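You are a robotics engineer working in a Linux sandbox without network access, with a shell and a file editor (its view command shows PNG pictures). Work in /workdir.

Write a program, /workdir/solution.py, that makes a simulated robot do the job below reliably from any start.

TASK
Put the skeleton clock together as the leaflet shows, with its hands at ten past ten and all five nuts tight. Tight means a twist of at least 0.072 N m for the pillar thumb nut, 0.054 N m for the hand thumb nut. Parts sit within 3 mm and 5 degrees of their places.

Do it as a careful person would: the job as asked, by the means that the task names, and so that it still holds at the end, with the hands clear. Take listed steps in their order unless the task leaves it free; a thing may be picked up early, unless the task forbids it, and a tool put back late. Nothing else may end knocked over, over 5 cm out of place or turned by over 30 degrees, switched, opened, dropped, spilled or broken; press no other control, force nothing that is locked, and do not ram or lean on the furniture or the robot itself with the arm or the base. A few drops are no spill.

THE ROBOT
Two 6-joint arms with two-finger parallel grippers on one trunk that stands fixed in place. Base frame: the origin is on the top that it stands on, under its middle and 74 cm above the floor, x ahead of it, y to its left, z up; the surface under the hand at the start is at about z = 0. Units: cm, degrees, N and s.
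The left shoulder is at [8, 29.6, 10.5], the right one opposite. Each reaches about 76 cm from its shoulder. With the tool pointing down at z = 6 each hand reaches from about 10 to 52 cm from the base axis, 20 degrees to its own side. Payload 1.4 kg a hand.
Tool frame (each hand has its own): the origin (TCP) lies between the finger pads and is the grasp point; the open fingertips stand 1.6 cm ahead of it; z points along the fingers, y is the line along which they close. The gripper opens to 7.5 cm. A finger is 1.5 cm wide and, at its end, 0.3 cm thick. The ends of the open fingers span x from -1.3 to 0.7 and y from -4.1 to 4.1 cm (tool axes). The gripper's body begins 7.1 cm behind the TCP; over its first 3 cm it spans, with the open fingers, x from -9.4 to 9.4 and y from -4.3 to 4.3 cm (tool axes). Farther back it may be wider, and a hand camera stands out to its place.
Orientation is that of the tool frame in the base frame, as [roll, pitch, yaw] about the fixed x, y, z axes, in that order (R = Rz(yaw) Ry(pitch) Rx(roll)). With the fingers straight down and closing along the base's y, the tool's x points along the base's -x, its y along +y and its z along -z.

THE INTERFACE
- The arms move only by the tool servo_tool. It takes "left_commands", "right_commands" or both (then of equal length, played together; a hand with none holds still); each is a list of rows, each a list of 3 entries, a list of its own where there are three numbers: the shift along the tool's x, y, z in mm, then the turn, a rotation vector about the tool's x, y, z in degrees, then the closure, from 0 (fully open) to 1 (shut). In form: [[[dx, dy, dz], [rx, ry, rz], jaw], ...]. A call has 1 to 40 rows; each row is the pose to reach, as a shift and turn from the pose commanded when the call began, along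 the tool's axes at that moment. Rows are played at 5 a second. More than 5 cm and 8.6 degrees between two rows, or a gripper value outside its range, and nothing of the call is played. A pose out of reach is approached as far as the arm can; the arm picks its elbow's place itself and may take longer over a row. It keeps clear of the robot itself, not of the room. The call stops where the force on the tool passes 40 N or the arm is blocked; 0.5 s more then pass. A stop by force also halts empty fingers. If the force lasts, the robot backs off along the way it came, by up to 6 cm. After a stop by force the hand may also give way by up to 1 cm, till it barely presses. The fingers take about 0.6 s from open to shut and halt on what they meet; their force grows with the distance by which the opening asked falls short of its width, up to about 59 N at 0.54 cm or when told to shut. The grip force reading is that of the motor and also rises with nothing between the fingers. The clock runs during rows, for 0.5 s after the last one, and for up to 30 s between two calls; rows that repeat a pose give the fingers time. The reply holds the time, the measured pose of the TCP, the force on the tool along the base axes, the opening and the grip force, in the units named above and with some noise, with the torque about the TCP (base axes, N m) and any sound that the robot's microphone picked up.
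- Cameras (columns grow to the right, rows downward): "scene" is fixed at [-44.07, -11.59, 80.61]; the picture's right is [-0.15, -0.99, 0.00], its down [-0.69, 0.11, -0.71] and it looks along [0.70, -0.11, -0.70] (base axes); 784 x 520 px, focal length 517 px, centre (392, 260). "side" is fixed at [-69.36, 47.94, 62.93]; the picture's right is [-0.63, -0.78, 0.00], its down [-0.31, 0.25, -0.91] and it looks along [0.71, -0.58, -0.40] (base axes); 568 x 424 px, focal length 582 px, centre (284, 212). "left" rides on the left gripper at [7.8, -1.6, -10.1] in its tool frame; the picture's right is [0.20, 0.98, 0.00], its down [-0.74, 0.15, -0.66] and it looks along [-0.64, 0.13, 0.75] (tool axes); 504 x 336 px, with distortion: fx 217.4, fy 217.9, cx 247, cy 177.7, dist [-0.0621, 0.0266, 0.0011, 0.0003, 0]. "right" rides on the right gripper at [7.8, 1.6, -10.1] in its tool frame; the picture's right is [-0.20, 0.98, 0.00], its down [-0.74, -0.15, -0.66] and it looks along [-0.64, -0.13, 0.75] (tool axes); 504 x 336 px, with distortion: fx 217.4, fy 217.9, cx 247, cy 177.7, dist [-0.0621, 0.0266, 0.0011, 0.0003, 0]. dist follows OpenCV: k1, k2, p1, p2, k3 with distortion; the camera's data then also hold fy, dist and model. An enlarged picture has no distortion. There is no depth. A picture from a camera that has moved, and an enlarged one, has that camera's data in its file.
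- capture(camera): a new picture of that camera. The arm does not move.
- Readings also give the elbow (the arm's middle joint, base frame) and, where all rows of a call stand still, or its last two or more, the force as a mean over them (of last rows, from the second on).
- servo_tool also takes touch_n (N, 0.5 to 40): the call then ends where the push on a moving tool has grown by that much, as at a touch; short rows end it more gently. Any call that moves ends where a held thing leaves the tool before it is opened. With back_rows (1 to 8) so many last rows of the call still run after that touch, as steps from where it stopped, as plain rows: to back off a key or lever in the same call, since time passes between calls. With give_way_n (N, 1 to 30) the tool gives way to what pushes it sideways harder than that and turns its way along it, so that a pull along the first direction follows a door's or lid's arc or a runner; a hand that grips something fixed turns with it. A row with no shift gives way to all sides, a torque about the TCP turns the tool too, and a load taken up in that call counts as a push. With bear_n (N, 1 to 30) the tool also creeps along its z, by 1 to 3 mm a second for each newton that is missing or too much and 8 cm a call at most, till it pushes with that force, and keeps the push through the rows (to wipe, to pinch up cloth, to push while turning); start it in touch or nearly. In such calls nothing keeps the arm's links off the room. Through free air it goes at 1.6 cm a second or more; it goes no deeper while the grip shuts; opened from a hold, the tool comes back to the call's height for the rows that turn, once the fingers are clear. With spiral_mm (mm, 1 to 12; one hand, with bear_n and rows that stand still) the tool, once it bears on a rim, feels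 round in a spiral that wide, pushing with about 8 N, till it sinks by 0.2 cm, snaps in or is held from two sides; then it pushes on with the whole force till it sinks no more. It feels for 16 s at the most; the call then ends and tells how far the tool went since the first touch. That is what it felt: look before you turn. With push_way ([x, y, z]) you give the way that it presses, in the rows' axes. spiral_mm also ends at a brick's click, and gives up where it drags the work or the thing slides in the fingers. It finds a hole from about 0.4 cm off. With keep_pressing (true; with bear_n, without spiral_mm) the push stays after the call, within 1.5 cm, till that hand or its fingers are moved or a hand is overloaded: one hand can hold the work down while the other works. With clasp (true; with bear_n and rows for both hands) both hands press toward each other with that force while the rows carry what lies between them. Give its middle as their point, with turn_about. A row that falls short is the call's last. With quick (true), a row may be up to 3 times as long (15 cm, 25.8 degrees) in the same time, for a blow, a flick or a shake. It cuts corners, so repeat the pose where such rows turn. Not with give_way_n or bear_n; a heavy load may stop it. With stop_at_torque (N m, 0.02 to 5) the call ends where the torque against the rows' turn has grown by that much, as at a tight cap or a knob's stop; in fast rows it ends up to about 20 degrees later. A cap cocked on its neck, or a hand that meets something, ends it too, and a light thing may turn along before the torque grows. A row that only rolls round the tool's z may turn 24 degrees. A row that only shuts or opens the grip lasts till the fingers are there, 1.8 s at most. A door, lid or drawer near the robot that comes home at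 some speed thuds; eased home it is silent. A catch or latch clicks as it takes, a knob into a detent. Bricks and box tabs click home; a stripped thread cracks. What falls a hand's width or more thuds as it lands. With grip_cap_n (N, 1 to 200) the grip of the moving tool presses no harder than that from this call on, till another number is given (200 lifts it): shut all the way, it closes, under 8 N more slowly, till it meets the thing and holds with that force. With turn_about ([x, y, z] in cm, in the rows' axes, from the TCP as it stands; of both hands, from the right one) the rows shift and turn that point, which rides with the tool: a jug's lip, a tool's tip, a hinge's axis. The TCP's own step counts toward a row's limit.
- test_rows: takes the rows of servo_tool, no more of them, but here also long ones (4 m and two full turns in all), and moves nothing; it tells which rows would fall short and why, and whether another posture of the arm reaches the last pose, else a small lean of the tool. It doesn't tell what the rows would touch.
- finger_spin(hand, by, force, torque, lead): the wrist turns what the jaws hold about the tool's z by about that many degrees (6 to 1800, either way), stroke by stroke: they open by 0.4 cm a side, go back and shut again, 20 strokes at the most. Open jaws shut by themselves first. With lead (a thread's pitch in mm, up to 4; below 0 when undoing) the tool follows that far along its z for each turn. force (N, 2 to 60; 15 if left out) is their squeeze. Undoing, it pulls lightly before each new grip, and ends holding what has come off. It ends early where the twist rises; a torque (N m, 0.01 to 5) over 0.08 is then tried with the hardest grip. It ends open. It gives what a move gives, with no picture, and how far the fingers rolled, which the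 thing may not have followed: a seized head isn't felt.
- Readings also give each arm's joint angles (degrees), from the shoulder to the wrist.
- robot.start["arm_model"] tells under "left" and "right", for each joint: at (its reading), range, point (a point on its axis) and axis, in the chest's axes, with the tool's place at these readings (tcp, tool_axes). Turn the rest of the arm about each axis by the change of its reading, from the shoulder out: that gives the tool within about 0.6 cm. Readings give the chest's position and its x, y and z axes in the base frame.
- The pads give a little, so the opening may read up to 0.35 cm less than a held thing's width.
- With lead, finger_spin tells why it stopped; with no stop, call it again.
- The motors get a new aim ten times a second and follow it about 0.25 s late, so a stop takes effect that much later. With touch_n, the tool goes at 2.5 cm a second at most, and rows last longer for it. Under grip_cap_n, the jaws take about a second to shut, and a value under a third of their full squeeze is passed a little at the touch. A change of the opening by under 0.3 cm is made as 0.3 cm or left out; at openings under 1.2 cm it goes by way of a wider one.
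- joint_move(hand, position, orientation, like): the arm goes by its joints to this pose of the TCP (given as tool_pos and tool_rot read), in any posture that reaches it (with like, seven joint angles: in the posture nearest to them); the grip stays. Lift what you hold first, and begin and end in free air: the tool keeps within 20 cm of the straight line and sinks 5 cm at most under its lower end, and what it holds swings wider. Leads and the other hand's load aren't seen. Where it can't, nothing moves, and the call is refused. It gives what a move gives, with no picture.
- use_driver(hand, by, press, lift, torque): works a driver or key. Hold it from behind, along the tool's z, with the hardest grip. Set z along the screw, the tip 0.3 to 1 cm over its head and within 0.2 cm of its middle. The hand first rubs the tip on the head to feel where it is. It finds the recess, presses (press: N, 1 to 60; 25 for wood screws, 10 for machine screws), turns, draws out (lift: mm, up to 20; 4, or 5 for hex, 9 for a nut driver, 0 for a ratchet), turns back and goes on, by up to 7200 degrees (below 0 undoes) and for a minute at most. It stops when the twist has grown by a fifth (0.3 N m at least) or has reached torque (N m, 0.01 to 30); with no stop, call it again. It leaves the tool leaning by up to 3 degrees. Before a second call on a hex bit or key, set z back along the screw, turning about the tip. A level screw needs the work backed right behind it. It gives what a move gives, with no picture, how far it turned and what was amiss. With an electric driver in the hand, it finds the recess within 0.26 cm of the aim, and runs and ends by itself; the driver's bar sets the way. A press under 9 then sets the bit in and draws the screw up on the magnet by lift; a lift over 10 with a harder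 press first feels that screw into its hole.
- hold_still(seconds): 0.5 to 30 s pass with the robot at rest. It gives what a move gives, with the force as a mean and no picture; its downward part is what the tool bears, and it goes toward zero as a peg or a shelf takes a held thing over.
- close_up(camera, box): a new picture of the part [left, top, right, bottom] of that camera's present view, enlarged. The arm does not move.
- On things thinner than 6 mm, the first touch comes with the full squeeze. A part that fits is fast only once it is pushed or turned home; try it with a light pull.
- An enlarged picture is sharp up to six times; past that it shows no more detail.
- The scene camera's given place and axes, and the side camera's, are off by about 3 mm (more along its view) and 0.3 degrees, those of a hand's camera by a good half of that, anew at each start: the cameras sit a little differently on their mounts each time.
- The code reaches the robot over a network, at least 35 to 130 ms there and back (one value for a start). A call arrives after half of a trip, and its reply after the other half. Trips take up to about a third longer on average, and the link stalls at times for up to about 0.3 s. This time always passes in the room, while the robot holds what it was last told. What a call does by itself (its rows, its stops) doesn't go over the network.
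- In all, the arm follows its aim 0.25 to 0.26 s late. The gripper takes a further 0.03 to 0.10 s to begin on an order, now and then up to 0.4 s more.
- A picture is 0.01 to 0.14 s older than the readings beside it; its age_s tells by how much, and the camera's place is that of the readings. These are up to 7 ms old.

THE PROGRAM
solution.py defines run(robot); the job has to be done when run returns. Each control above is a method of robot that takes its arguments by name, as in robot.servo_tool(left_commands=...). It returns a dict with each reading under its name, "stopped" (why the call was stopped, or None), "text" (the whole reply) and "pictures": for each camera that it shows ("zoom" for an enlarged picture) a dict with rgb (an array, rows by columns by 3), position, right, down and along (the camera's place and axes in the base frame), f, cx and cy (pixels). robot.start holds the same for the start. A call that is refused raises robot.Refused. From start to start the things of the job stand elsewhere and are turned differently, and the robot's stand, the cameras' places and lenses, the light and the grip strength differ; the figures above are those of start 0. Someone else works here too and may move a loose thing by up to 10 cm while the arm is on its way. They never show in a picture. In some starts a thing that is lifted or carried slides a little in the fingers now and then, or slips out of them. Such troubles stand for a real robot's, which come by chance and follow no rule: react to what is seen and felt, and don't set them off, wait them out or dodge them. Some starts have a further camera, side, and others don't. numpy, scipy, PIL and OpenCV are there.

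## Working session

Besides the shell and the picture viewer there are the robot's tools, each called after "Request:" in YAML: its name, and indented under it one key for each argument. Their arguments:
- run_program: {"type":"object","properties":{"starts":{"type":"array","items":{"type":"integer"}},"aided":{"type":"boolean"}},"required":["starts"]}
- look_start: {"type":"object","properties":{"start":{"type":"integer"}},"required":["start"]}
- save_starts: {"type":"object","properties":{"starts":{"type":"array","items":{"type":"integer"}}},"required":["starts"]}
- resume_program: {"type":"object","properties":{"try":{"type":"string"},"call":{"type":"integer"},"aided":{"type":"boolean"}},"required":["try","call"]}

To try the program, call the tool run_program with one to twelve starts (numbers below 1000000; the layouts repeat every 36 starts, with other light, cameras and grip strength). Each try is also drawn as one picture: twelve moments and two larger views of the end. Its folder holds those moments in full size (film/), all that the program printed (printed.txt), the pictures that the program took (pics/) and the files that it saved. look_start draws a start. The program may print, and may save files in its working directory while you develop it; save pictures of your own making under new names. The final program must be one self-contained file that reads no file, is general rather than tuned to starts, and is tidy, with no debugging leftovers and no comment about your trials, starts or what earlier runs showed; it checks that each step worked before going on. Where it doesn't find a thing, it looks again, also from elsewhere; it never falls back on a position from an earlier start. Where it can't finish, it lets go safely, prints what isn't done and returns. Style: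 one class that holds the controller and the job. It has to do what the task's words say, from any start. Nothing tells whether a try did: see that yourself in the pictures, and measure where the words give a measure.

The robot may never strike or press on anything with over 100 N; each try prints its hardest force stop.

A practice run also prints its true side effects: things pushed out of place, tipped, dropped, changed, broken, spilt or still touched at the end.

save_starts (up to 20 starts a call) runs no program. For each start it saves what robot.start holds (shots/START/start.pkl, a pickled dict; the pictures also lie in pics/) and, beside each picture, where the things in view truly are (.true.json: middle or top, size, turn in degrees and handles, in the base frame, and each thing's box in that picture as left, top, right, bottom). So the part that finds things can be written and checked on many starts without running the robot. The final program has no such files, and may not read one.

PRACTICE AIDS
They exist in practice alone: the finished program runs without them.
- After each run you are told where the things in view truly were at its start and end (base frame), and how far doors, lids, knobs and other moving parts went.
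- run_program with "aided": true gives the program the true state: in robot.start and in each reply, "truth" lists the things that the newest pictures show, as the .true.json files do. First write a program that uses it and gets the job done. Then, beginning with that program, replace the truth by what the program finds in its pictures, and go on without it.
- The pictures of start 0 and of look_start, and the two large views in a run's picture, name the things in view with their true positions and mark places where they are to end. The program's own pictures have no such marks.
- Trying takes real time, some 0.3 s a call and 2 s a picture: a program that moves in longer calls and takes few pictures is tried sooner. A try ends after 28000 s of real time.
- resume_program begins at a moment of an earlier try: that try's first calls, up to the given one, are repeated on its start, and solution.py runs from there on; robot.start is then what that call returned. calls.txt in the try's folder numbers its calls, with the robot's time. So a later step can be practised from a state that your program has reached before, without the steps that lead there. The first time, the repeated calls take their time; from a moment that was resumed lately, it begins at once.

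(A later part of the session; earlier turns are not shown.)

```bash
cd /workdir && cat src/10_geom.py src/20_vision.py
```

```text
import cv2
import numpy as np
from scipy.spatial import ConvexHull
from scipy.spatial.distance import cdist
from scipy.spatial.transform import Rotation

UP = np.array([0.0, 0.0, 1.0])


# ---------------------------------------------------------------- rigid motions (cm, radians)

def unit(v):
    v = np.asarray(v, float)
    return v / max(np.linalg.norm(v), 1e-12)


def spin(vector):
    return cv2.Rodrigues(np.asarray(vector, float))[0]


def turn_of(matrix):
    return Rotation.from_matrix(matrix[:3, :3]).as_rotvec()


def about(axis, angle):
    """The turn about a coordinate axis; an array of angles gives an array of turns."""
    i, j = (axis + 1) % 3, (axis + 2) % 3
    turn = np.zeros(np.shape(angle) + (3, 3))
    turn[..., axis, axis] = 1
    turn[..., i, i] = turn[..., j, j] = np.cos(angle)
    turn[..., j, i], turn[..., i, j] = np.sin(angle), -np.sin(angle)
    return turn


def rx(angle):
    return about(0, angle)


def ry(angle):
    return about(1, angle)


def rz(angle):
    return about(2, angle)


def pose(place=(0, 0, 0), axes=np.eye(3)):
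    t = np.zeros(np.broadcast_shapes(np.shape(place)[:-1], axes.shape[:-2]) + (4, 4))
    t[..., :3, :3], t[..., :3, 3], t[..., 3, 3] = axes, place, 1
    return t


def inverse(t):
    return np.linalg.inv(t)


def carry(t, points):
    moved = np.asarray(points, float) @ np.swapaxes(t[..., :3, :3], -1, -2)
    return moved + (t[..., None, :3, 3] if t.ndim > 2 and np.ndim(points) > 1 else t[..., :3, 3])


def shifted(t, by):
    return pose(t[..., :3, 3] + by, t[..., :3, :3])


def nudged(t, step):
    """The pose shifted by step[:3] and turned about its own origin by step[3:], in outer axes."""
    return pose(t[:3, 3] + step[:3], spin(step[3:]) @ t[:3, :3])


def gap(a, b):
    """The step that nudges pose a into pose b."""
    return np.concatenate([b[:3, 3] - a[:3, 3], turn_of(b[:3, :3] @ a[:3, :3].T)])


def swing(a, b):
    """The least turn that takes direction a to direction b."""
    axis = np.cross(a, b)
    return spin(unit(axis) * np.arctan2(np.linalg.norm(axis), np.dot(a, b)))


def wrap(a):
    return (a + np.pi) % (2 * np.pi) - np.pi


def heading(t):
    flat = swing(t[:3, 2], UP) @ t[:3, 0]
    return np.arctan2(flat[1], flat[0])


def lean(t):
    return np.degrees(np.arccos(np.clip(t[2, 2], -1, 1)))


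def lattice(x0, x1, y0, y1, step):
    return np.array([(x, y, 0.0) for x in np.arange(x0, x1, step) for y in np.arange(y0, y1, step)])


def skew(v):
    return np.array([[0, -v[2], v[1]], [v[2], 0, -v[0]], [-v[1], v[0], 0]])


def loose(across, height=None, tilt=0.0, turn=None):
    """A pose covariance from deviations in cm and degrees."""
    height, turn = across if height is None else height, tilt if turn is None else turn
    return np.diag(np.maximum([across, across, height, *np.radians([tilt, tilt, turn])], 1e-4) ** 2)


def passed_on(spread, pivot, at):
    """The covariance of pose `at`, given that of a frame `pivot` (in its own axes) to which it is tied."""
    link = np.kron(np.eye(2), pivot[:3, :3])
    link[:3, 3:] = -skew(at[:3, 3] - pivot[:3, 3]) @ pivot[:3, :3]
    return link @ spread @ link.T


# ---------------------------------------------------------------- pictures and edge models

class View:
    """An undistorted picture with its camera; `frame` has the columns right, down, along."""

    def __init__(self, picture, frame=None):
        self.rgb = picture["rgb"]
        self.f = picture["f"]
        self.centre = np.array([picture["cx"], picture["cy"]]) - 0.5
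        axes = np.array([picture["right"], picture["down"], picture["along"]], float).T
        self.told = pose(picture["position"], Rotation.from_matrix(axes).as_matrix())
        self.frame = self.told if frame is None else frame
        self.size = np.array(self.rgb.shape[1::-1])
        self.hidden = []
        self._tones, self._edges = {}, {}

    def project(self, points):
        local = carry(inverse(self.frame), points)
        depth = np.maximum(local[..., 2:], 0.1)
        return local[..., :2] / depth * self.f + self.centre

    def rays(self, pixels):
        flat = (np.asarray(pixels, float) - self.centre) / self.f
        return np.concatenate([flat, np.ones_like(flat[..., :1])], -1) @ self.frame[:3, :3].T

    def on_level(self, pixels, z=0.0):
        ray = self.rays(pixels)
        return self.frame[:3, 3] + ray * (z - self.frame[2, 3]) / np.minimum(ray[..., 2:], -1e-3)

    def scale(self, point):
        """Pixels to the cm at that point."""
        return self.f / max((point - self.frame[:3, 3]) @ self.frame[:3, 2], 1.0)

    def inside(self, pixels, border=3):
        return np.all((pixels > border) & (pixels < self.size - 1 - border), -1)

    def tones(self, blur=0.8):
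        """Log brightness with stressed colour differences, which the light's strength hardly changes."""
        if blur not in self._tones:
            logs = np.log(cv2.GaussianBlur(self.rgb.astype(np.float32), (0, 0), blur) + 12)
            mix = np.array([[0.33, 0.34, 0.33], [1.0, -1.0, 0.0], [0.35, 0.35, -0.7]], np.float32)
            self._tones[blur] = cv2.transform(logs, mix)
        return self._tones[blur]

    def edges(self, shrink):
        """How clearly each pixel of the shrunk picture lies near an edge, for eight directions."""
        if shrink not in self._edges:
            tones = cv2.resize(self.tones(), None, fx=1 / shrink, fy=1 / shrink, interpolation=cv2.INTER_AREA)
            gx, gy = cv2.Sobel(tones, -1, 1, 0) / 8, cv2.Sobel(tones, -1, 0, 1) / 8
            xx, yy, xy = (gx * gx).sum(2), (gy * gy).sum(2), (gx * gy).sum(2)
            matches = [((xx - yy) * np.cos(a) + 2 * xy * np.sin(a)) / (xx + yy + 0.03 ** 2) for a in np.arange(8) * np.pi / 4]
            self._edges[shrink] = [cv2.GaussianBlur(np.where(m > 0, m ** 3, 0.3 * m).astype(np.float32), (0, 0), 0.9) for m in matches]
        return self._edges[shrink]

    def busy(self):
        """The pixels that lie on a clear edge."""
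        tones = self.tones(1.0)
        power = np.sqrt((cv2.Sobel(tones, -1, 1, 0) ** 2 + cv2.Sobel(tones, -1, 0, 1) ** 2).sum(2)) / 8
        return power > 0.03 + 2 * cv2.blur(np.minimum(power, 0.02), (41, 41))

    def sample(self, pixels, blur=0.8):
        grid = pixels.reshape(len(pixels), -1, 2).astype(np.float32)
        values = cv2.remap(self.tones(blur), grid, None, cv2.INTER_LINEAR, borderMode=cv2.BORDER_REPLICATE)
        return values.reshape(pixels.shape[:-1] + (3,))


def block(corners, stuff, lines=()):
    """A convex body and those of its edges (start, end, sharpness) that show in pictures."""
    corners = np.array(corners, float)
    faces = np.unique(ConvexHull(corners).equations.round(5), axis=0)
    return corners, faces, stuff, [(np.array(a, float), np.array(b, float), w) for a, b, w in lines]


def slab(outline, bottom, top, stuff, edges="t"):
    lines = [((*a, z), (*b, z), 1.0 if letter in edges else 0.3)
             for letter, z in (("t", top), ("b", bottom)) if letter in edges.lower()
             for a, b in zip(outline, list(outline[1:]) + [outline[0]])]
    return block([(x, y, z) for x, y in outline for z in (bottom, top)], stuff, lines)


def bar(x0, x1, y0, y1, bottom, top, stuff, edges="t"):
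    return slab([(x0, y0), (x1, y0), (x1, y1), (x0, y1)], bottom, top, stuff, edges)


class Solid:
    """A rigid thing made of upright tubes and convex blocks.

    A tube is (x, y, bottom, top, radius, bore, stuff, edges); `edges` names those that show in
    pictures: t(op rim), b(ottom rim), s(ides), h(ole); capitals stand for toothed or rounded rims.
    """

    def __init__(self, tubes=(), blocks=()):
        self.tubes, self.blocks = list(tubes), list(blocks)
        self.round = np.array([t[:6] for t in self.tubes], float).reshape(-1, 6)
        ring = np.array([(np.cos(a), np.sin(a), 0) for a in np.arange(16) * np.pi / 8])
        self.pieces = [(np.vstack([ring * r + (x, y, lo), ring * r + (x, y, hi)]), stuff)
                       for x, y, lo, hi, r, _, stuff, _ in self.tubes] + [(b[0], b[2]) for b in self.blocks]
        self.corners = np.vstack([corners for corners, _ in self.pieces])
        self.middle = (self.corners.min(0) + self.corners.max(0)) / 2
        self.radius = np.linalg.norm(self.corners - self.middle, axis=1).max()
        self.turned = not self.blocks

    def stances(self, upright):
        """The ways in which the solid may stand upright, or else lean or lie on the table."""
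        spins = [0] if self.turned else np.arange(24) * np.pi / 12
        if upright:
            return list(rz(np.array(spins)))
        hull = ConvexHull(self.corners)
        a, b, c = np.moveaxis(self.corners[hull.simplices], 1, 0)
        areas, normals = np.linalg.norm(np.cross(b - a, c - a), axis=1), hull.equations[:, :3]
        if self.turned:
            normals = np.stack([np.hypot(*normals.T[:2]), 0 * areas, normals[:, 2]], 1)
        downs = [-UP]
        for normal in normals[np.argsort(-areas)]:
            if max(np.dot(downs, normal)) < 0.98 and areas[normals @ normal > 0.99].sum() > 0.07 * areas.sum():
                downs.append(normal)
        downs += [ry(-tilt) @ -UP for tilt in (0.27, 0.55) if self.turned]
        lying = [rx(np.pi) if down[2] > 0.999 else swing(down, -UP) for down in downs[1:]]
        return [rz(yaw) @ axes for axes in lying for yaw in np.arange(20) * np.pi / 10]

    def outline(self, eye, spacing):
        """Edge points, their directions and their sharpness, for an eye in the solid's own frame."""
        points, ways, sharp = [], [], []

        def line(a, b, weight=1.0):
            length = np.linalg.norm(b - a)
            n = int(round(length / spacing))
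            if n:
                points.append(a + np.outer((np.arange(n) + 0.5) / n, b - a))
                ways.append(np.tile((b - a) / length, (n, 1)))
                sharp.append(np.full(n, weight))

        def circle(x, y, z, r, weight=1.0):
            n = max(int(2 * np.pi * r / spacing), 6)
            c, s = np.cos(np.arange(n) * 2 * np.pi / n), np.sin(np.arange(n) * 2 * np.pi / n)
            points.append(np.stack([x + r * c, y + r * s, np.full(n, z)], 1))
            ways.append(np.stack([-s, c, np.zeros(n)], 1))
            sharp.append(np.full(n, weight))

        for x, y, lo, hi, r, bore, _, edges in self.tubes:
            for letter, z in (("t", hi), ("b", lo)):
                if letter in edges.lower():
                    circle(x, y, z, r, 1.0 if letter in edges else 0.3)
                if "h" in edges and (letter == "t" or eye[2] < lo or hi - lo < bore):
                    circle(x, y, z, bore)
            away = np.hypot(eye[0] - x, eye[1] - y)
            if "s" in edges and away > r:
                for side in (-1, 1):
                    a = np.arctan2(eye[1] - y, eye[0] - x) + side * np.arccos(r / away)
                    foot = np.array([x + r * np.cos(a), y + r * np.sin(a), lo])
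                    line(foot, foot + UP * (hi - lo))
        for _, _, _, lines in self.blocks:
            for a, b, weight in lines:
                line(a, b, weight)
        return np.vstack(points), np.vstack(ways), np.concatenate(sharp)

    def hides(self, points, eye, slack=0.012):
        """Which points lie behind or inside the solid, seen from the eye (all in its own frame)."""
        ray = eye - points
        rise = np.where(np.abs(ray[:, 2]) < 1e-9, 1e-9, ray[:, 2])[:, None]

        def between(lo, hi):
            a, b = (lo + slack - points[:, 2:]) / rise, (hi - slack - points[:, 2:]) / rise
            return np.maximum(np.minimum(a, b), 0), np.minimum(np.maximum(a, b), 1)

        x, y, lo, hi, r, bore = self.round.T
        first, last = between(lo, hi)
        dx, dy = points[:, :1] - x, points[:, 1:2] - y
        aa = (ray[:, :1] ** 2 + ray[:, 1:2] ** 2) + 1e-12
        ab, bb = dx * ray[:, :1] + dy * ray[:, 1:2], dx * dx + dy * dy

        def off(t):
            return (aa * t + 2 * ab) * t + bb

        hit = ((first < last) & (off(np.clip(-ab / aa, first, last)) < (r - slack) ** 2)
               & (np.maximum(off(first), off(last)) > (bore + slack) ** 2)).any(1)
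        for _, faces, _, _ in self.blocks:
            speed = ray @ faces[:, :3].T
            t = -(points @ faces[:, :3].T + faces[:, 3] + slack) / np.where(np.abs(speed) < 1e-9, 1e-9, speed)
            hit |= np.where(speed < -1e-9, t, 0).max(1) < np.where(speed >= -1e-9, t, 1).min(1)
        return hit

    def distance(self, points):
        """How far each point (in the solid's own frame) lies outside it."""
        x, y, lo, hi, r, bore = self.round.T
        out = np.hypot(points[:, :1] - x, points[:, 1:2] - y)
        out = np.maximum(out - r, np.where(bore > 2, bore - out, -1))
        over = np.maximum(lo - points[:, 2:], points[:, 2:] - hi)
        near = (np.hypot(np.maximum(out, 0), np.maximum(over, 0)) + np.minimum(np.maximum(out, over), 0))
        near = near.min(1, initial=99.0)
        for _, faces, _, _ in self.blocks:
            near = np.minimum(near, (points @ faces[:, :3].T + faces[:, 3]).max(1))
        return near


class Balls:
    """A rough body made of spheres, in the base frame."""

    def __init__(self, centres, radii):
        self.centres, self.radii = centres, radii
        self.middle = centres.mean(0)
        self.radius = (np.linalg.norm(centres - self.middle, axis=1) + radii).max()

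    def hides(self, points, eye):
        ray, off = eye - points, self.centres - points[:, None]
        share = np.clip(np.einsum("nk,nmk->nm", ray, off) / (ray ** 2).sum(1)[:, None], 0, 1)
        return (np.linalg.norm(off - share[..., None] * ray[:, None], axis=2) < self.radii).any(1)

    def distance(self, points):
        return (cdist(points, self.centres) - self.radii).min(1)


def visible_edges(view, solid, at, most=500):
    """Edge points of the solid at pose `at` that the view can see: points, pixels, normals, sharpness."""
    eye = carry(inverse(at), view.frame[:3, 3])
    spacing = max(3.0 / view.scale(carry(at, solid.middle)), solid.radius / 80)
    points, ways, sharp = solid.outline(eye, spacing)
    world = carry(at, points)
    keep = np.flatnonzero(view.inside(view.project(world)) & ((world - view.frame[:3, 3]) @ view.frame[:3, 2] > 2))
    if len(keep) > 2 * most:
        keep = keep[np.linspace(0, len(keep) - 1, 2 * most).astype(int)]
    keep = keep[~solid.hides(points[keep], eye)]
    sight = carry(at, solid.middle) - view.frame[:3, 3]
    for other, place in view.hidden:
        off = carry(place, other.middle) - view.frame[:3, 3]
        if np.linalg.norm(off - sight * np.clip(off @ sight / (sight @ sight), 0, 1)) < other.radius + solid.radius:
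            back = inverse(place)
            keep = keep[~other.hides(carry(back, world[keep]), carry(back, view.frame[:3, 3]))]
    pixels = view.project(world[keep])
    way = view.project(world[keep] + 0.01 * ways[keep] @ at[:3, :3].T) - pixels
    way /= np.maximum(np.linalg.norm(way, axis=1), 1e-9)[:, None]
    return points[keep], pixels, way[:, ::-1] * [1, -1], sharp[keep]


def edge_peaks(view, pixels, normals, reach, blur=0.8):
    """Where along each normal the picture has edges of the same direction, and how clear they are."""
    steps = np.arange(-reach - 2, reach + 3)
    across = np.array([-1.5, 0, 1.5]) * max(blur, 1)
    along = normals[:, ::-1] * [1, -1]
    grid = (pixels[:, None, None] + steps[:, None, None] * normals[:, None, None]
            + across[:, None] * along[:, None, None])
    tones = view.sample(grid, blur)
    middle = tones.mean(2)
    rise = np.linalg.norm(middle[:, 2:] - middle[:, :-2], axis=2) / 2
    askew = np.linalg.norm(tones[:, 1:-1, 2] - tones[:, 1:-1, 0], axis=2) / (2 * across[2])
    a, b, c = rise[:, :-2], rise[:, 1:-1], rise[:, 2:]
    place = steps[2:-2] + np.clip(0.5 * (a - c) / np.minimum(a - 2 * b + c, -1e-9), -0.5, 0.5)
    power = np.maximum(b - 1.5 * askew[:, 1:-1], 0) * max(blur, 1)
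    clear = np.where((b > a) & (b >= c), power ** 2 / (power ** 2 + 0.03 ** 2), 0)
    return place, clear


def fit(views, solid, start, spread, reach=0.3, mean=None):
    """Fit the solid's edges to the views.

    `spread` is the 6 x 6 covariance of the pose round `mean`; `reach` (cm) is how far off the edges
    of `start` may lie. Returns the pose, its covariance and the share of edges that were found.
    """
    mean = start if mean is None else mean
    prior = np.linalg.inv(spread)
    at, known, found = start, prior, 0.0
    finest = min(0.7 / v.scale(carry(start, solid.middle)) for v in views)
    stages = [reach / 2]
    while stages[-1] > 1.3 * finest:
        stages.append(max(stages[-1] / 2.2, finest))
    for width in stages + stages[-1:]:
        lines = []
        for view in views:
            points, pixels, normals, sharp = visible_edges(view, solid, at)
            if len(points) > 5:
                scale = view.scale(carry(at, solid.middle))
                sigma = np.maximum(width * scale, np.where(sharp < 1, max(0.05 * scale, 0.7), 0.7))
                blur = 0.8 if width * scale < 5 else 1.6
                place, clear = edge_peaks(view, pixels, normals, int(2.5 * sigma.max()) + 1, blur)
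                lines.append((view, points, pixels, normals, sharp, sigma, place, clear))
        if not lines:
            return start, spread, 0.0
        for _ in range(4):
            known, pull, hits, total = prior.copy(), prior @ gap(at, mean), 0.0, 0.0
            for view, points, pixels, normals, sharp, sigma, place, clear in lines:
                world = carry(at, points)
                now = view.project(world)
                miss = place - ((now - pixels) * normals).sum(1)[:, None]
                likely = clear * np.exp(-0.5 * (miss / sigma[:, None]) ** 2)
                weight = likely.sum(1)
                error = (likely * miss).sum(1) / (weight + 1e-9)
                depth = (world - view.frame[:3, 3]) @ view.frame[:3, 2]
                slope = np.column_stack([normals * view.f, -((now - view.centre) * normals).sum(1)])
                slope = slope / depth[:, None] @ view.frame[:3, :3].T
                slope = np.hstack([slope, np.cross(world - at[:3, 3], slope)])
                trust = sharp * weight / (weight + 0.25) / sigma ** 2 / 4
                known += slope.T @ (slope * trust[:, None])
                pull += slope.T @ (trust * error)
                hits += (sharp * (clear * np.exp(-0.5 * (miss / (1.6 * sigma[:, None])) ** 2)).max(1)).sum()
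                total += sharp.sum()
            at, found = nudged(at, np.linalg.solve(known, pull)), hits / total
    return at, np.linalg.inv(known), found


def slide(view, solid, guesses, reach, keep=3, grain=0.12):
    """Slide each guess across the picture by up to `reach` cm; the best (score, pose), best first."""
    middle = carry(guesses[0], solid.middle)
    shrink = max(1.0, round(2 * grain * view.scale(middle)) / 2)
    span = int(reach * view.scale(middle) / shrink) + 1
    maps = [np.pad(m, span + 2) for m in view.edges(shrink)]
    found = []
    for guess in guesses:
        _, pixels, normals, sharp = visible_edges(view, solid, guess, most=200)
        if len(pixels) < 8:
            continue
        cells = np.round((pixels + 0.5) / shrink - 0.5).astype(int) + 2
        kinds = np.round(np.arctan2(normals[:, 1], normals[:, 0]) / (np.pi / 8)).astype(int) % 8
        score = np.zeros((2 * span + 1, 2 * span + 1), np.float32)
        for (u, v), kind in zip(cells, kinds):
            score += maps[kind][v:v + 2 * span + 1, u:u + 2 * span + 1]
        score /= len(cells)
        rows, columns = np.nonzero(score >= cv2.dilate(score, np.ones((5, 5))))
        centre = carry(guess, solid.middle)
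        for i in np.argsort(-score[rows, columns])[:keep]:
            pixel = view.project(centre) + (np.array([columns[i], rows[i]]) - span) * shrink
            moved = view.frame[:3, 3] + view.rays(pixel) * ((centre - view.frame[:3, 3]) @ view.frame[:3, 2])
            found.append((float(score[rows[i], columns[i]]), shifted(guess, moved - centre)))
    return sorted(found, key=lambda f: -f[0])[:keep]


def cover(view, bodies, shrink, grow=0.0):
    """Which pixels of the shrunk picture these bodies (shape, pose) fill, each grown by that many cm."""
    mask = np.zeros(np.ceil(view.size[::-1] / shrink).astype(int), np.uint8)
    for body, at in bodies:
        if isinstance(body, Balls):
            shapes = [(centre[None], radius) for centre, radius in zip(body.centres, body.radii)]
        else:
            shapes = [(carry(at, corners), 0.0) for corners, _ in body.pieces]
        for points, radius in shapes:
            depth = (points - view.frame[:3, 3]) @ view.frame[:3, 2]
            if depth.min() > radius + 1:
                hull = cv2.convexHull(np.clip(view.project(points) / shrink, -9000, 9000).round().astype(np.int32))
                cv2.fillConvexPoly(mask, hull, 1)
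                cv2.polylines(mask, [np.vstack([hull, hull[:1]])], False, 1, int(2 * (radius + grow) * view.f / depth.mean() / shrink) + 1)
    return mask > 0


def hunt(views, face, places, yaws, keep):
    """Likely poses, well apart, of a big thing that isn't green and has this flat four-cornered face."""
    def on_face(u, v):
        return [np.array([(1 - a) * (1 - b), a * (1 - b), a * b, (1 - a) * b]) @ face for a, b in zip(u, v)]

    def frame(margin):
        du, dv = margin / np.linalg.norm(face[1] - face[0]), margin / np.linalg.norm(face[3] - face[0])
        run, ends = np.tile(np.linspace(0.1, 0.9, 6), 2), np.repeat([0.0, 1.0], 6)
        return on_face(run, ends + dv * (2 * ends - 1)) + on_face(ends + du * (2 * ends - 1), run)

    points = np.array(frame(-1.5) + on_face([0.3, 0.7, 0.7, 0.3], [0.3, 0.3, 0.7, 0.7]) + frame(3.0))
    signs = np.repeat([1.0, -1.0], [28, 24])
    scores = np.zeros((len(yaws), len(places)))
    for view in views:
        redness = view.tones(1.5)[..., 1]
        foreign = np.clip((redness - np.percentile(redness, 20) - 0.17) / 0.05, -1, 1) * ~cover(view, view.hidden, 1, 1.0)
        for score, yaw in zip(scores, yaws):
            pixels = view.project(places[:, None] + points @ rz(yaw).T).astype(np.float32)
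            score += cv2.remap(foreign.astype(np.float32), pixels, None, cv2.INTER_NEAREST) @ signs
    best, found = scores.max(0), []
    for _ in range(keep):
        i = best.argmax()
        found.append(pose(places[i], rz(yaws[scores[:, i].argmax()])))
        best[np.linalg.norm(places - places[i], axis=1) < 7] = -np.inf
    return found
```

```bash
cd /workdir && cat src/30_shapes.py src/40_arm.py
```

```text
# ---------------------------------------------------------------- the kit and its surroundings

def tube(bottom, top, radius, stuff, edges, bore=0.0, at=(0.0, 0.0)):
    return (*at, bottom, top, radius, bore, stuff, edges)


def mirrored(half):
    return list(half) + [(-x, y) for x, y in reversed(half)]


def wheel(level, radius, inner, stuff, height, pinion):
    """A spoked wheel with a pinion on a steel tube that ends in a hub."""
    return Solid([tube(0, level, 0.49, "steel", "bs"), tube(pinion, pinion + 0.55, 0.66, "steel", "TB"),
                  tube(level, level + 0.18, radius, stuff, "TBh", inner),
                  tube(level - 0.05, height, 0.6, "steel", "tsh", 0.24)])


def clock_hand(collar, bore, neck, spade, tip):
    """A collar with a blade along y; neck, spade and tip are (half width, y) of the blade."""
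    return Solid([tube(0, 0.8, collar, "black", "tbsh", bore)],
                 [slab(mirrored([(0.19, collar - 0.05), neck]), 0, 0.08, "black"),
                  slab(mirrored([neck, spade, tip]), 0, 0.08, "black")])


def thumb_nut(radius, height, stuff):
    return Solid([tube(0.07, height - 0.08, radius - 0.015, stuff, "TBs"), tube(0, height, radius - 0.08, stuff, "th", 0.28)])


PILLARS = [(-6.2, -4.2), (6.2, -4.2), (5.0, 4.2), (-5.0, 4.2)]
PINS = {"barrel": (-3.23, -0.79), "copper": (2.72, 1.31), "anchor": (-1.70, 3.33), "escape": (0.90, 3.33)}
DIAL_PINS = [(-4.4, -1.4), (4.4, -1.4), (0.0, 4.3)]
MINUTE_PIN = (1.96, -1.4)
WASHER, PILLAR_TOP, PIN_TOP, STUD_TOP, ARBOR_TOP = 2.6, 7.1, 5.2, 8.3, 12.7

BOARD = Solid(
    [tube(2.45, PILLAR_TOP, 0.42, "brass", "tbs", at=p) for p in PILLARS]
    + [tube(PILLAR_TOP, STUD_TOP - 0.05, 0.21, "steel", "Tbs", at=p) for p in PILLARS]
    + [tube(2.45, WASHER, 0.51, "steel", "t", at=p) for p in [(0, 0), *PINS.values()]]
    + [tube(WASHER, PIN_TOP - 0.05, 0.2, "steel", "Tbs", at=p) for p in PINS.values()]
    + [tube(WASHER, ARBOR_TOP, 0.2, "steel", "Tbs")],
    [slab(mirrored([(6.97, -7.42), (8.92, -5.47), (8.92, 5.47), (6.97, 7.42)]), 0.4, 2.1, "wood", "TB"),
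     slab(mirrored([(7.2, -5.2), (7.2, -2.0), (5.8, 5.4)]), 2.1, 2.45, "brass"),
     bar(-1.71, 1.71, -6.8, -5.77, 2.1, 2.15, "brass")])

BARREL = Solid([tube(0, 0.33, 2.77, "brass", "TB"), tube(0.33, 1.72, 2.29, "brass", "Tbs"),
                tube(1.72, 2.8, 0.6, "brass", "tbsh", 0.24)])
LARGE_WHEEL = wheel(2.12, 2.46, 1.97, "brass", 3.5, 0.0)
COPPER_WHEEL = wheel(2.62, 2.16, 1.67, "copper", 3.8, 2.0)
ESCAPE_WHEEL = wheel(3.12, 1.47, 1.07, "steel", 4.3, 2.5)
ANCHOR = Solid(
    [tube(0, 3.05, 0.49, "steel", "bs"), tube(3.05, 4.3, 0.6, "steel", "tsh", 0.24)],
    [slab([(x, side * y) for x, y in outline], 3.11, 3.35, "blue", "tb") for side in (1, -1) for outline in
     ([(0.25, 0.6), (1.09, 1.64), (1.3, 1.31), (0.45, 0.27)], [(1.09, 1.64), (1.5, 1.64), (1.65, 1.25), (1.3, 1.31)])])
PLATE = Solid(
    [tube(0.3, 1.22, 0.69, "brass", "tbsh", 0.27), tube(0.3, 1.22, 0.44, "brass", "tbs", at=MINUTE_PIN),
     tube(1.22, 2.26, 0.2, "steel", "Ts", at=MINUTE_PIN)]
    + [tube(0.3, 1.17, 0.2, "steel", "Tbs", at=p) for p in DIAL_PINS]
    + [tube(0.29, 0.3, 0.3, "hole", "t", at=p) for p in PILLARS],
    [bar(-6.9, 6.9, -4.9, -3.5, 0.05, 0.29, "brass", "tB"), bar(-5.7, 5.7, 3.5, 4.9, 0.05, 0.29, "brass", "tB"),
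     bar(-0.8, 0.8, -3.5, 3.5, 0.05, 0.29, "brass", "tB")]
    + [bar(side * x0, side * x1, y0, y1, 0.05, 0.29, "brass", "tB") for side in (1, -1)
       for x0, x1, y0, y1 in ((5.0, 5.7, -3.5, 3.5), (0.8, 5.0, -2.0, -0.8))])
CANNON = Solid([tube(0, 0.4, 0.73, "steel", "TB"), tube(0.4, 2.7, 0.43, "steel", "tbsh", 0.25)])
MINUTE_WHEEL = Solid([tube(0, 0.2, 1.79, "brass", "TBh", 1.265), tube(0, 1.3, 0.67, "steel", "Tsh", 0.24)])
HOUR_WHEEL = Solid([tube(0, 0.2, 1.86, "brass", "TBh", 1.36), tube(0, 1.4, 0.84, "brass", "tbs"),
                    tube(1.4, 2.2, 0.64, "brass", "Tsh", 0.45)])
DIAL = Solid([tube(1.7, 2.48, 5.78, "brass", "Tbs", 3.4), tube(2.48, 2.5, 5.68, "paper", "th", 3.46)]
             + [tube(0, 1.7, 0.52, "brass", "bs", at=p) for p in DIAL_PINS],
             [block(bar(4, 5, 0, 1, 2, 2.4, "brass")[0], "brass",
                    [(rz(a) @ (5.25, y, 2.5), rz(a) @ (5.6, y, 2.5), 1.0) for a in np.arange(12) * np.pi / 6 for y in (-0.04, 0.04)])])
HOUR_HAND = clock_hand(0.94, 0.67, (0.14, 2.59), (0.43, 2.91), (0.06, 3.89))
MINUTE_HAND = clock_hand(0.69, 0.24, (0.12, 3.72), (0.25, 4.0), (0.03, 5.41))
PILLAR_NUT = thumb_nut(0.8, 0.9, "brass")
HAND_NUT = thumb_nut(0.65, 1.0, "steel")

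BOARD_FACE = np.array([(-8.5, -7, 2.1), (8.5, -7, 2.1), (8.5, 7, 2.1), (-8.5, 7, 2.1)])
PEG_FACE = np.array([(-11.5, -10.8, 1), (11.5, -10.8, 1), (11.5, 10.8, 1), (-11.5, 10.8, 1)])
LEAFLET_FACE = np.array([(-21.2, -9.65, 0.25), (21.2, -9.65, 0.25), (21.2, 5.5, 26.2), (-21.2, 5.5, 26.2)])
LEAFLET = Solid([], [block([*LEAFLET_FACE, *(LEAFLET_FACE + (0, 0.3, -0.2))], "paper",
                           [(LEAFLET_FACE[i - 1], LEAFLET_FACE[i], 1.0) for i in range(4)]),
                     block([(x, y, z) for x in (-20, 20) for y, z in ((-9, 0), (10, 0), (5.6, 25))], "paper")])
PEG_BOARD = Solid([tube(1.0, 1.8, 0.15, "steel", "", at=(7.6 * i, 7.2 * j)) for i in (-1, 0, 1) for j in (-1, 0, 1)],
                  [bar(-11.5, 11.5, -10.8, 10.8, 0, 1.0, "wood", "tB")])
PEG_TOP = Solid([], [bar(-10.8, 10.8, -10.1, 10.1, 0.99, 1.0, "wood")])
REST_OF_BENCH = Solid([], [bar(-150, -72, -42, 12, 0, 8, "other"), bar(-150, -80, -10, 12, 0, 27, "other")])
ARM_BASE = Solid([tube(0, 14, 5.3, "robot", "")], [bar(-4, 4, -10.2, 10.2, 0, 0.6, "robot", "")])
CAMERA_POST = Balls(np.array([(0, 0, 1.0), (-11, 0, 66), *np.linspace((0, 0, 3), (-16, 0, 54), 20),
                              *np.linspace((-16, 0, 57), (-16, 0, 70), 5)]), np.array([6.5, 6] + [2.8] * 25))


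class Thing:
    """A shape and the belief about where it is."""

    def __init__(self, name, solid):
        self.name, self.solid = name, solid
        self.at, self.spread = None, None


class Part(Thing):
    """A part of the kit.

    `seat` is its place on the backboard, and `gates` are the heights above that at which it meets a
    pin or pipe. `hold` is the width where it is gripped and the lowest height for the fingertips.
    `bearing` is the turn about its pin that it needs, if any; `twist` is what makes a nut tight.
    """

    def __init__(self, name, solid, place, level, tops, hold, bearing=None, twist=None):
        super().__init__(name, solid)
        self.seat = pose((*place, level), rz(np.radians(bearing or 0.0)))
        self.gates, (self.width, self.low) = [top - level for top in tops], hold
        self.keyed, self.twist = bearing is not None, twist
        self.seated = False
        self.points = solid.outline(np.array([30.0, 0, 30]), 1.0)[0]


def kit():
    """The parts in the leaflet's order."""
    plate, bush = PILLAR_TOP + 0.3, PILLAR_TOP + 1.22
    return [
        Part("barrel", BARREL, PINS["barrel"], WASHER, [PIN_TOP], (1.2, 1.8)),
        Part("large wheel", LARGE_WHEEL, (0, 0), WASHER, [ARBOR_TOP], (1.2, 2.35)),
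        Part("copper wheel", COPPER_WHEEL, PINS["copper"], WASHER, [PIN_TOP], (1.2, 2.85)),
        Part("anchor", ANCHOR, PINS["anchor"], WASHER, [PIN_TOP], (1.2, 3.35), bearing=0),
        Part("escape wheel", ESCAPE_WHEEL, PINS["escape"], WASHER, [PIN_TOP], (1.2, 3.35)),
        Part("front plate", PLATE, (0, 0), PILLAR_TOP, [ARBOR_TOP, STUD_TOP], (1.4, 0.3), bearing=0),
        *[Part(f"pillar nut {i + 1}", PILLAR_NUT, place, plate, [STUD_TOP], (1.6, 0.05), twist=0.072)
          for i, place in enumerate(PILLARS)],
        Part("minute wheel", MINUTE_WHEEL, MINUTE_PIN, bush, [PILLAR_TOP + 2.4], (1.2, 0.25)),
        Part("cannon pinion", CANNON, (0, 0), bush, [ARBOR_TOP], (0.86, 1.5)),
        Part("hour wheel", HOUR_WHEEL, (0, 0), bush + 0.5, [ARBOR_TOP, bush + 2.7], (1.7, 0.4)),
        Part("dial", DIAL, (0, 0), plate, [PILLAR_TOP + 1.3], (2.4, 1.4), bearing=0),
        Part("hour hand", HOUR_HAND, (0, 0), bush + 1.9, [ARBOR_TOP, bush + 2.7], (1.9, 0.05), bearing=55),
        Part("minute hand", MINUTE_HAND, (0, 0), bush + 2.7, [ARBOR_TOP], (1.4, 0.05), bearing=-60),
        Part("hand nut", HAND_NUT, (0, 0), bush + 3.5, [ARBOR_TOP], (1.3, 0.05), twist=0.054),
    ]


# ---------------------------------------------------------------- the arms

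FLIP = np.diag([-1.0, 1.0, -1.0])
UPPER_ARM, FOREARM, WRIST, REACH = 26.4, np.array([24.5, 0, 6.0]), 7.4, np.array([-4.4, 0, -16.625])
LOWEST, HIGHEST = np.radians([[-145, -86, -74, -170, -86, -116], [145, 116, 83, -3.5, 86, 116]])
TIP = 1.55


def fingers(width):
    """Both fingers at that opening, in the tool's frame."""
    blocks = []
    for side in (1, -1):
        tip, knee, root = [[(x, side * (width / 2 + y), z) for x, y in ((0.66, inner), (0.66, outer), (far, outer), (far, inner))]
                           for z, inner, outer, far in ((1.46, 0, 0.26, -0.54), (-1.18, 0.08, 0.73, -2.85), (-5.6, 0.38, 2.57, -6.86))]
        blocks.append(block(tip + knee, "robot", [(tip[1], knee[1], 1), (tip[3], knee[3], 1), (tip[0], tip[3], 1), (tip[0], tip[1], 1)]))
        blocks.append(block(knee + root, "robot", [(knee[1], root[1], 1), (knee[3], np.add(knee[3], root[3]) / 2, 1)]))
    return Solid([], blocks)


def gripper_balls(width, camera):
    """Spheres (x, y, z, radius) that fill the gripper, in the tool's frame."""
    balls = [(-4.4, 0, -12, 3.2), (-4.4, 0, -16.5, 3.2), (8.5, camera[1], -11.5, 2.0),
             (5, camera[1], -12.5, 1.3), (1.5, camera[1], -12.5, 1.3)]
    for x in (-8.3, -5.7, -3.1, -0.6):
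        balls += [(x, y, -8.5, 1.6) for y in (-3, 0, 3)] + [(x, side * (width / 2 + 1.2), -6.6, 1.5) for side in (1, -1)]
    for z in (1.45, 1.0, 0.5, 0.0, -0.6, -1.2, -1.9, -2.7, -3.6, -4.7):
        r = np.interp(-z, [-1.45, 1.2, 5.6], [0.15, 0.37, 1.25])
        far = np.interp(-z, [-1.6, 3.8, 5.6], [-0.6, -5.5, -9.5]) + r
        balls += [(x, side * (width / 2 + r), z, r) for side in (1, -1) for x in (0.66 - r, (0.66 - r + far) / 2, far)]
    return np.array(balls)


def pinch(low, pitch, yaw, side=0.0):
    """Tool poses that take hold of an upright axis, with the lowest corner of the fingertips at that height."""
    across = 0.06 + 0.3 * np.clip(pitch / 0.5, -1, 1)
    height = low + np.abs((np.where(pitch > 0, 0.66, -0.54) - across) * np.sin(pitch))
    tips = pose(np.multiply.outer(height, UP), rz(yaw) @ ry(-pitch) @ FLIP)
    return tips @ pose(np.stack(np.broadcast_arrays(-across, side, -TIP), -1))


class Arm:
    """One arm's geometry and state. Joint angles are true ones, unless they are called read or aimed."""

    def __init__(self, name, start):
        self.name = name
        self.base = np.array(start["arm_model"][name]["point"][0]) * [1, 1, 0] + np.array(start["chest position"]) * UP
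        self.offset, self.shift = np.zeros(6), np.zeros(6)
        self.mount = inverse(told_pose(start, name)) @ View(start["pictures"][name]).told
        self.band = np.radians([[0.25, 0.9, 0.7, 0.7, 0.6, 0.65], [0.25, 1.15, 1.3, 0.6, 0.6, 0.65]])
        self.read = self.aim = self.mark = self.solve(told_pose(start, name))
        self.way = np.ones(6)
        self.width = self.opening = min(start[name + "_width"], 7.5)
        self.held = self.grasp = self.goal = self.landing = None

    @property
    def joints(self):
        return self.read + self.offset

    @property
    def tool(self):
        return self.place(self.joints)

    def camera(self, joints):
        return self.place(joints) @ nudged(self.mount, self.shift)

    def sway(self, joints, at):
        """How a pose that is tied to the camera moves with each joint and with the camera's mount."""
        seen = inverse(self.camera(joints)) @ at
        cameras = [*self.camera(joints + 1e-4 * np.eye(6)),
                   *(self.place(joints) @ nudged(self.mount, self.shift + step) for step in 1e-4 * np.eye(6))]
        return np.array([gap(at, camera @ seen) for camera in cameras]).T / 1e-4

    def links(self, joints):
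        """Shoulder, elbow, end of the forearm, the wrist's frame before its roll, and the tool's pose."""
        yaw, (upper, fore, wrist) = rz(joints[..., 0]), np.moveaxis(np.cumsum(joints[..., 1:4], -1), -1, 0)
        shoulder = self.base + 2 * yaw[..., 0]
        elbow = shoulder + UPPER_ARM * (yaw @ ry(upper))[..., 2]
        end = elbow + yaw @ ry(fore) @ FOREARM
        axes = yaw @ ry(wrist)
        hand = pose(end - WRIST * axes[..., 2], axes @ rx(joints[..., 4]))
        axes = hand[..., :3, :3] @ rz(joints[..., 5])
        return shoulder, elbow, end, hand, pose(hand[..., :3, 3] + axes @ REACH, axes @ FLIP)

    def place(self, joints):
        return self.links(joints)[-1]

    def solve(self, tool):
        """The joint angles for tool poses; NaN where they are out of reach."""
        axes = tool[..., :3, :3] @ FLIP
        x, y, z = np.moveaxis(tool[..., :3, 3] - axes @ REACH - self.base, -1, 0)
        yaw = np.arctan2(y, x)
        m = rz(-yaw) @ axes
        pitch = np.arctan2(m[..., 0, 2], m[..., 2, 2])
        out, up, fore = np.hypot(x, y) - 2 + WRIST * np.sin(pitch), z + WRIST * np.cos(pitch), np.linalg.norm(FOREARM)
        bend = (out ** 2 + up ** 2 - UPPER_ARM ** 2 - fore ** 2) / (2 * UPPER_ARM * fore)
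        bend = np.arccos(np.where(np.abs(bend) <= 1, bend, np.nan))
        upper = np.arctan2(out, up) - np.arctan2(fore * np.sin(bend), UPPER_ARM + fore * np.cos(bend))
        elbow = bend - np.arctan2(FOREARM[0], FOREARM[2])
        return np.stack([yaw, upper, elbow, pitch - upper - elbow, -np.arcsin(np.clip(m[..., 1, 2], -1, 1)),
                         np.arctan2(m[..., 1, 0], m[..., 1, 1])], -1)

    def slack(self, joints):
        """How far (degrees) the nearest joint is from its end; negative beyond it."""
        read = joints - self.offset
        room = np.minimum(read - LOWEST, HIGHEST - read).min(-1)
        return np.degrees(np.nan_to_num(room, nan=-1.0))

    def balls(self, joints, width):
        """Centres and radii of spheres that fill the arm; the gripper's come first."""
        shoulder, elbow, end, hand, tool = self.links(joints)
        grip = gripper_balls(width, self.mount[:3, 3])
        wrist = carry(hand, [(0, 0, 0), (5.3, 0, 0), (2.5, 4, 6), (2.5, -4, 6)])
        limbs = np.stack([a + (b - a) * share for a, b in ((end, elbow), (elbow, shoulder))
                          for share in np.arange(5) / 5], -2)
        return (np.concatenate([carry(tool, grip[:, :3]), wrist, limbs], -2),
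                np.concatenate([grip[:, 3], [3.5, 3.7, 4, 4], [4.5] * 5, [6, 5.5, 4.5, 4.5, 4.5]]))


def told_pose(reply, name):
    return pose(reply[name + "_tool_pos"], Rotation.from_euler("xyz", reply[name + "_tool_rot"], degrees=True).as_matrix())
```

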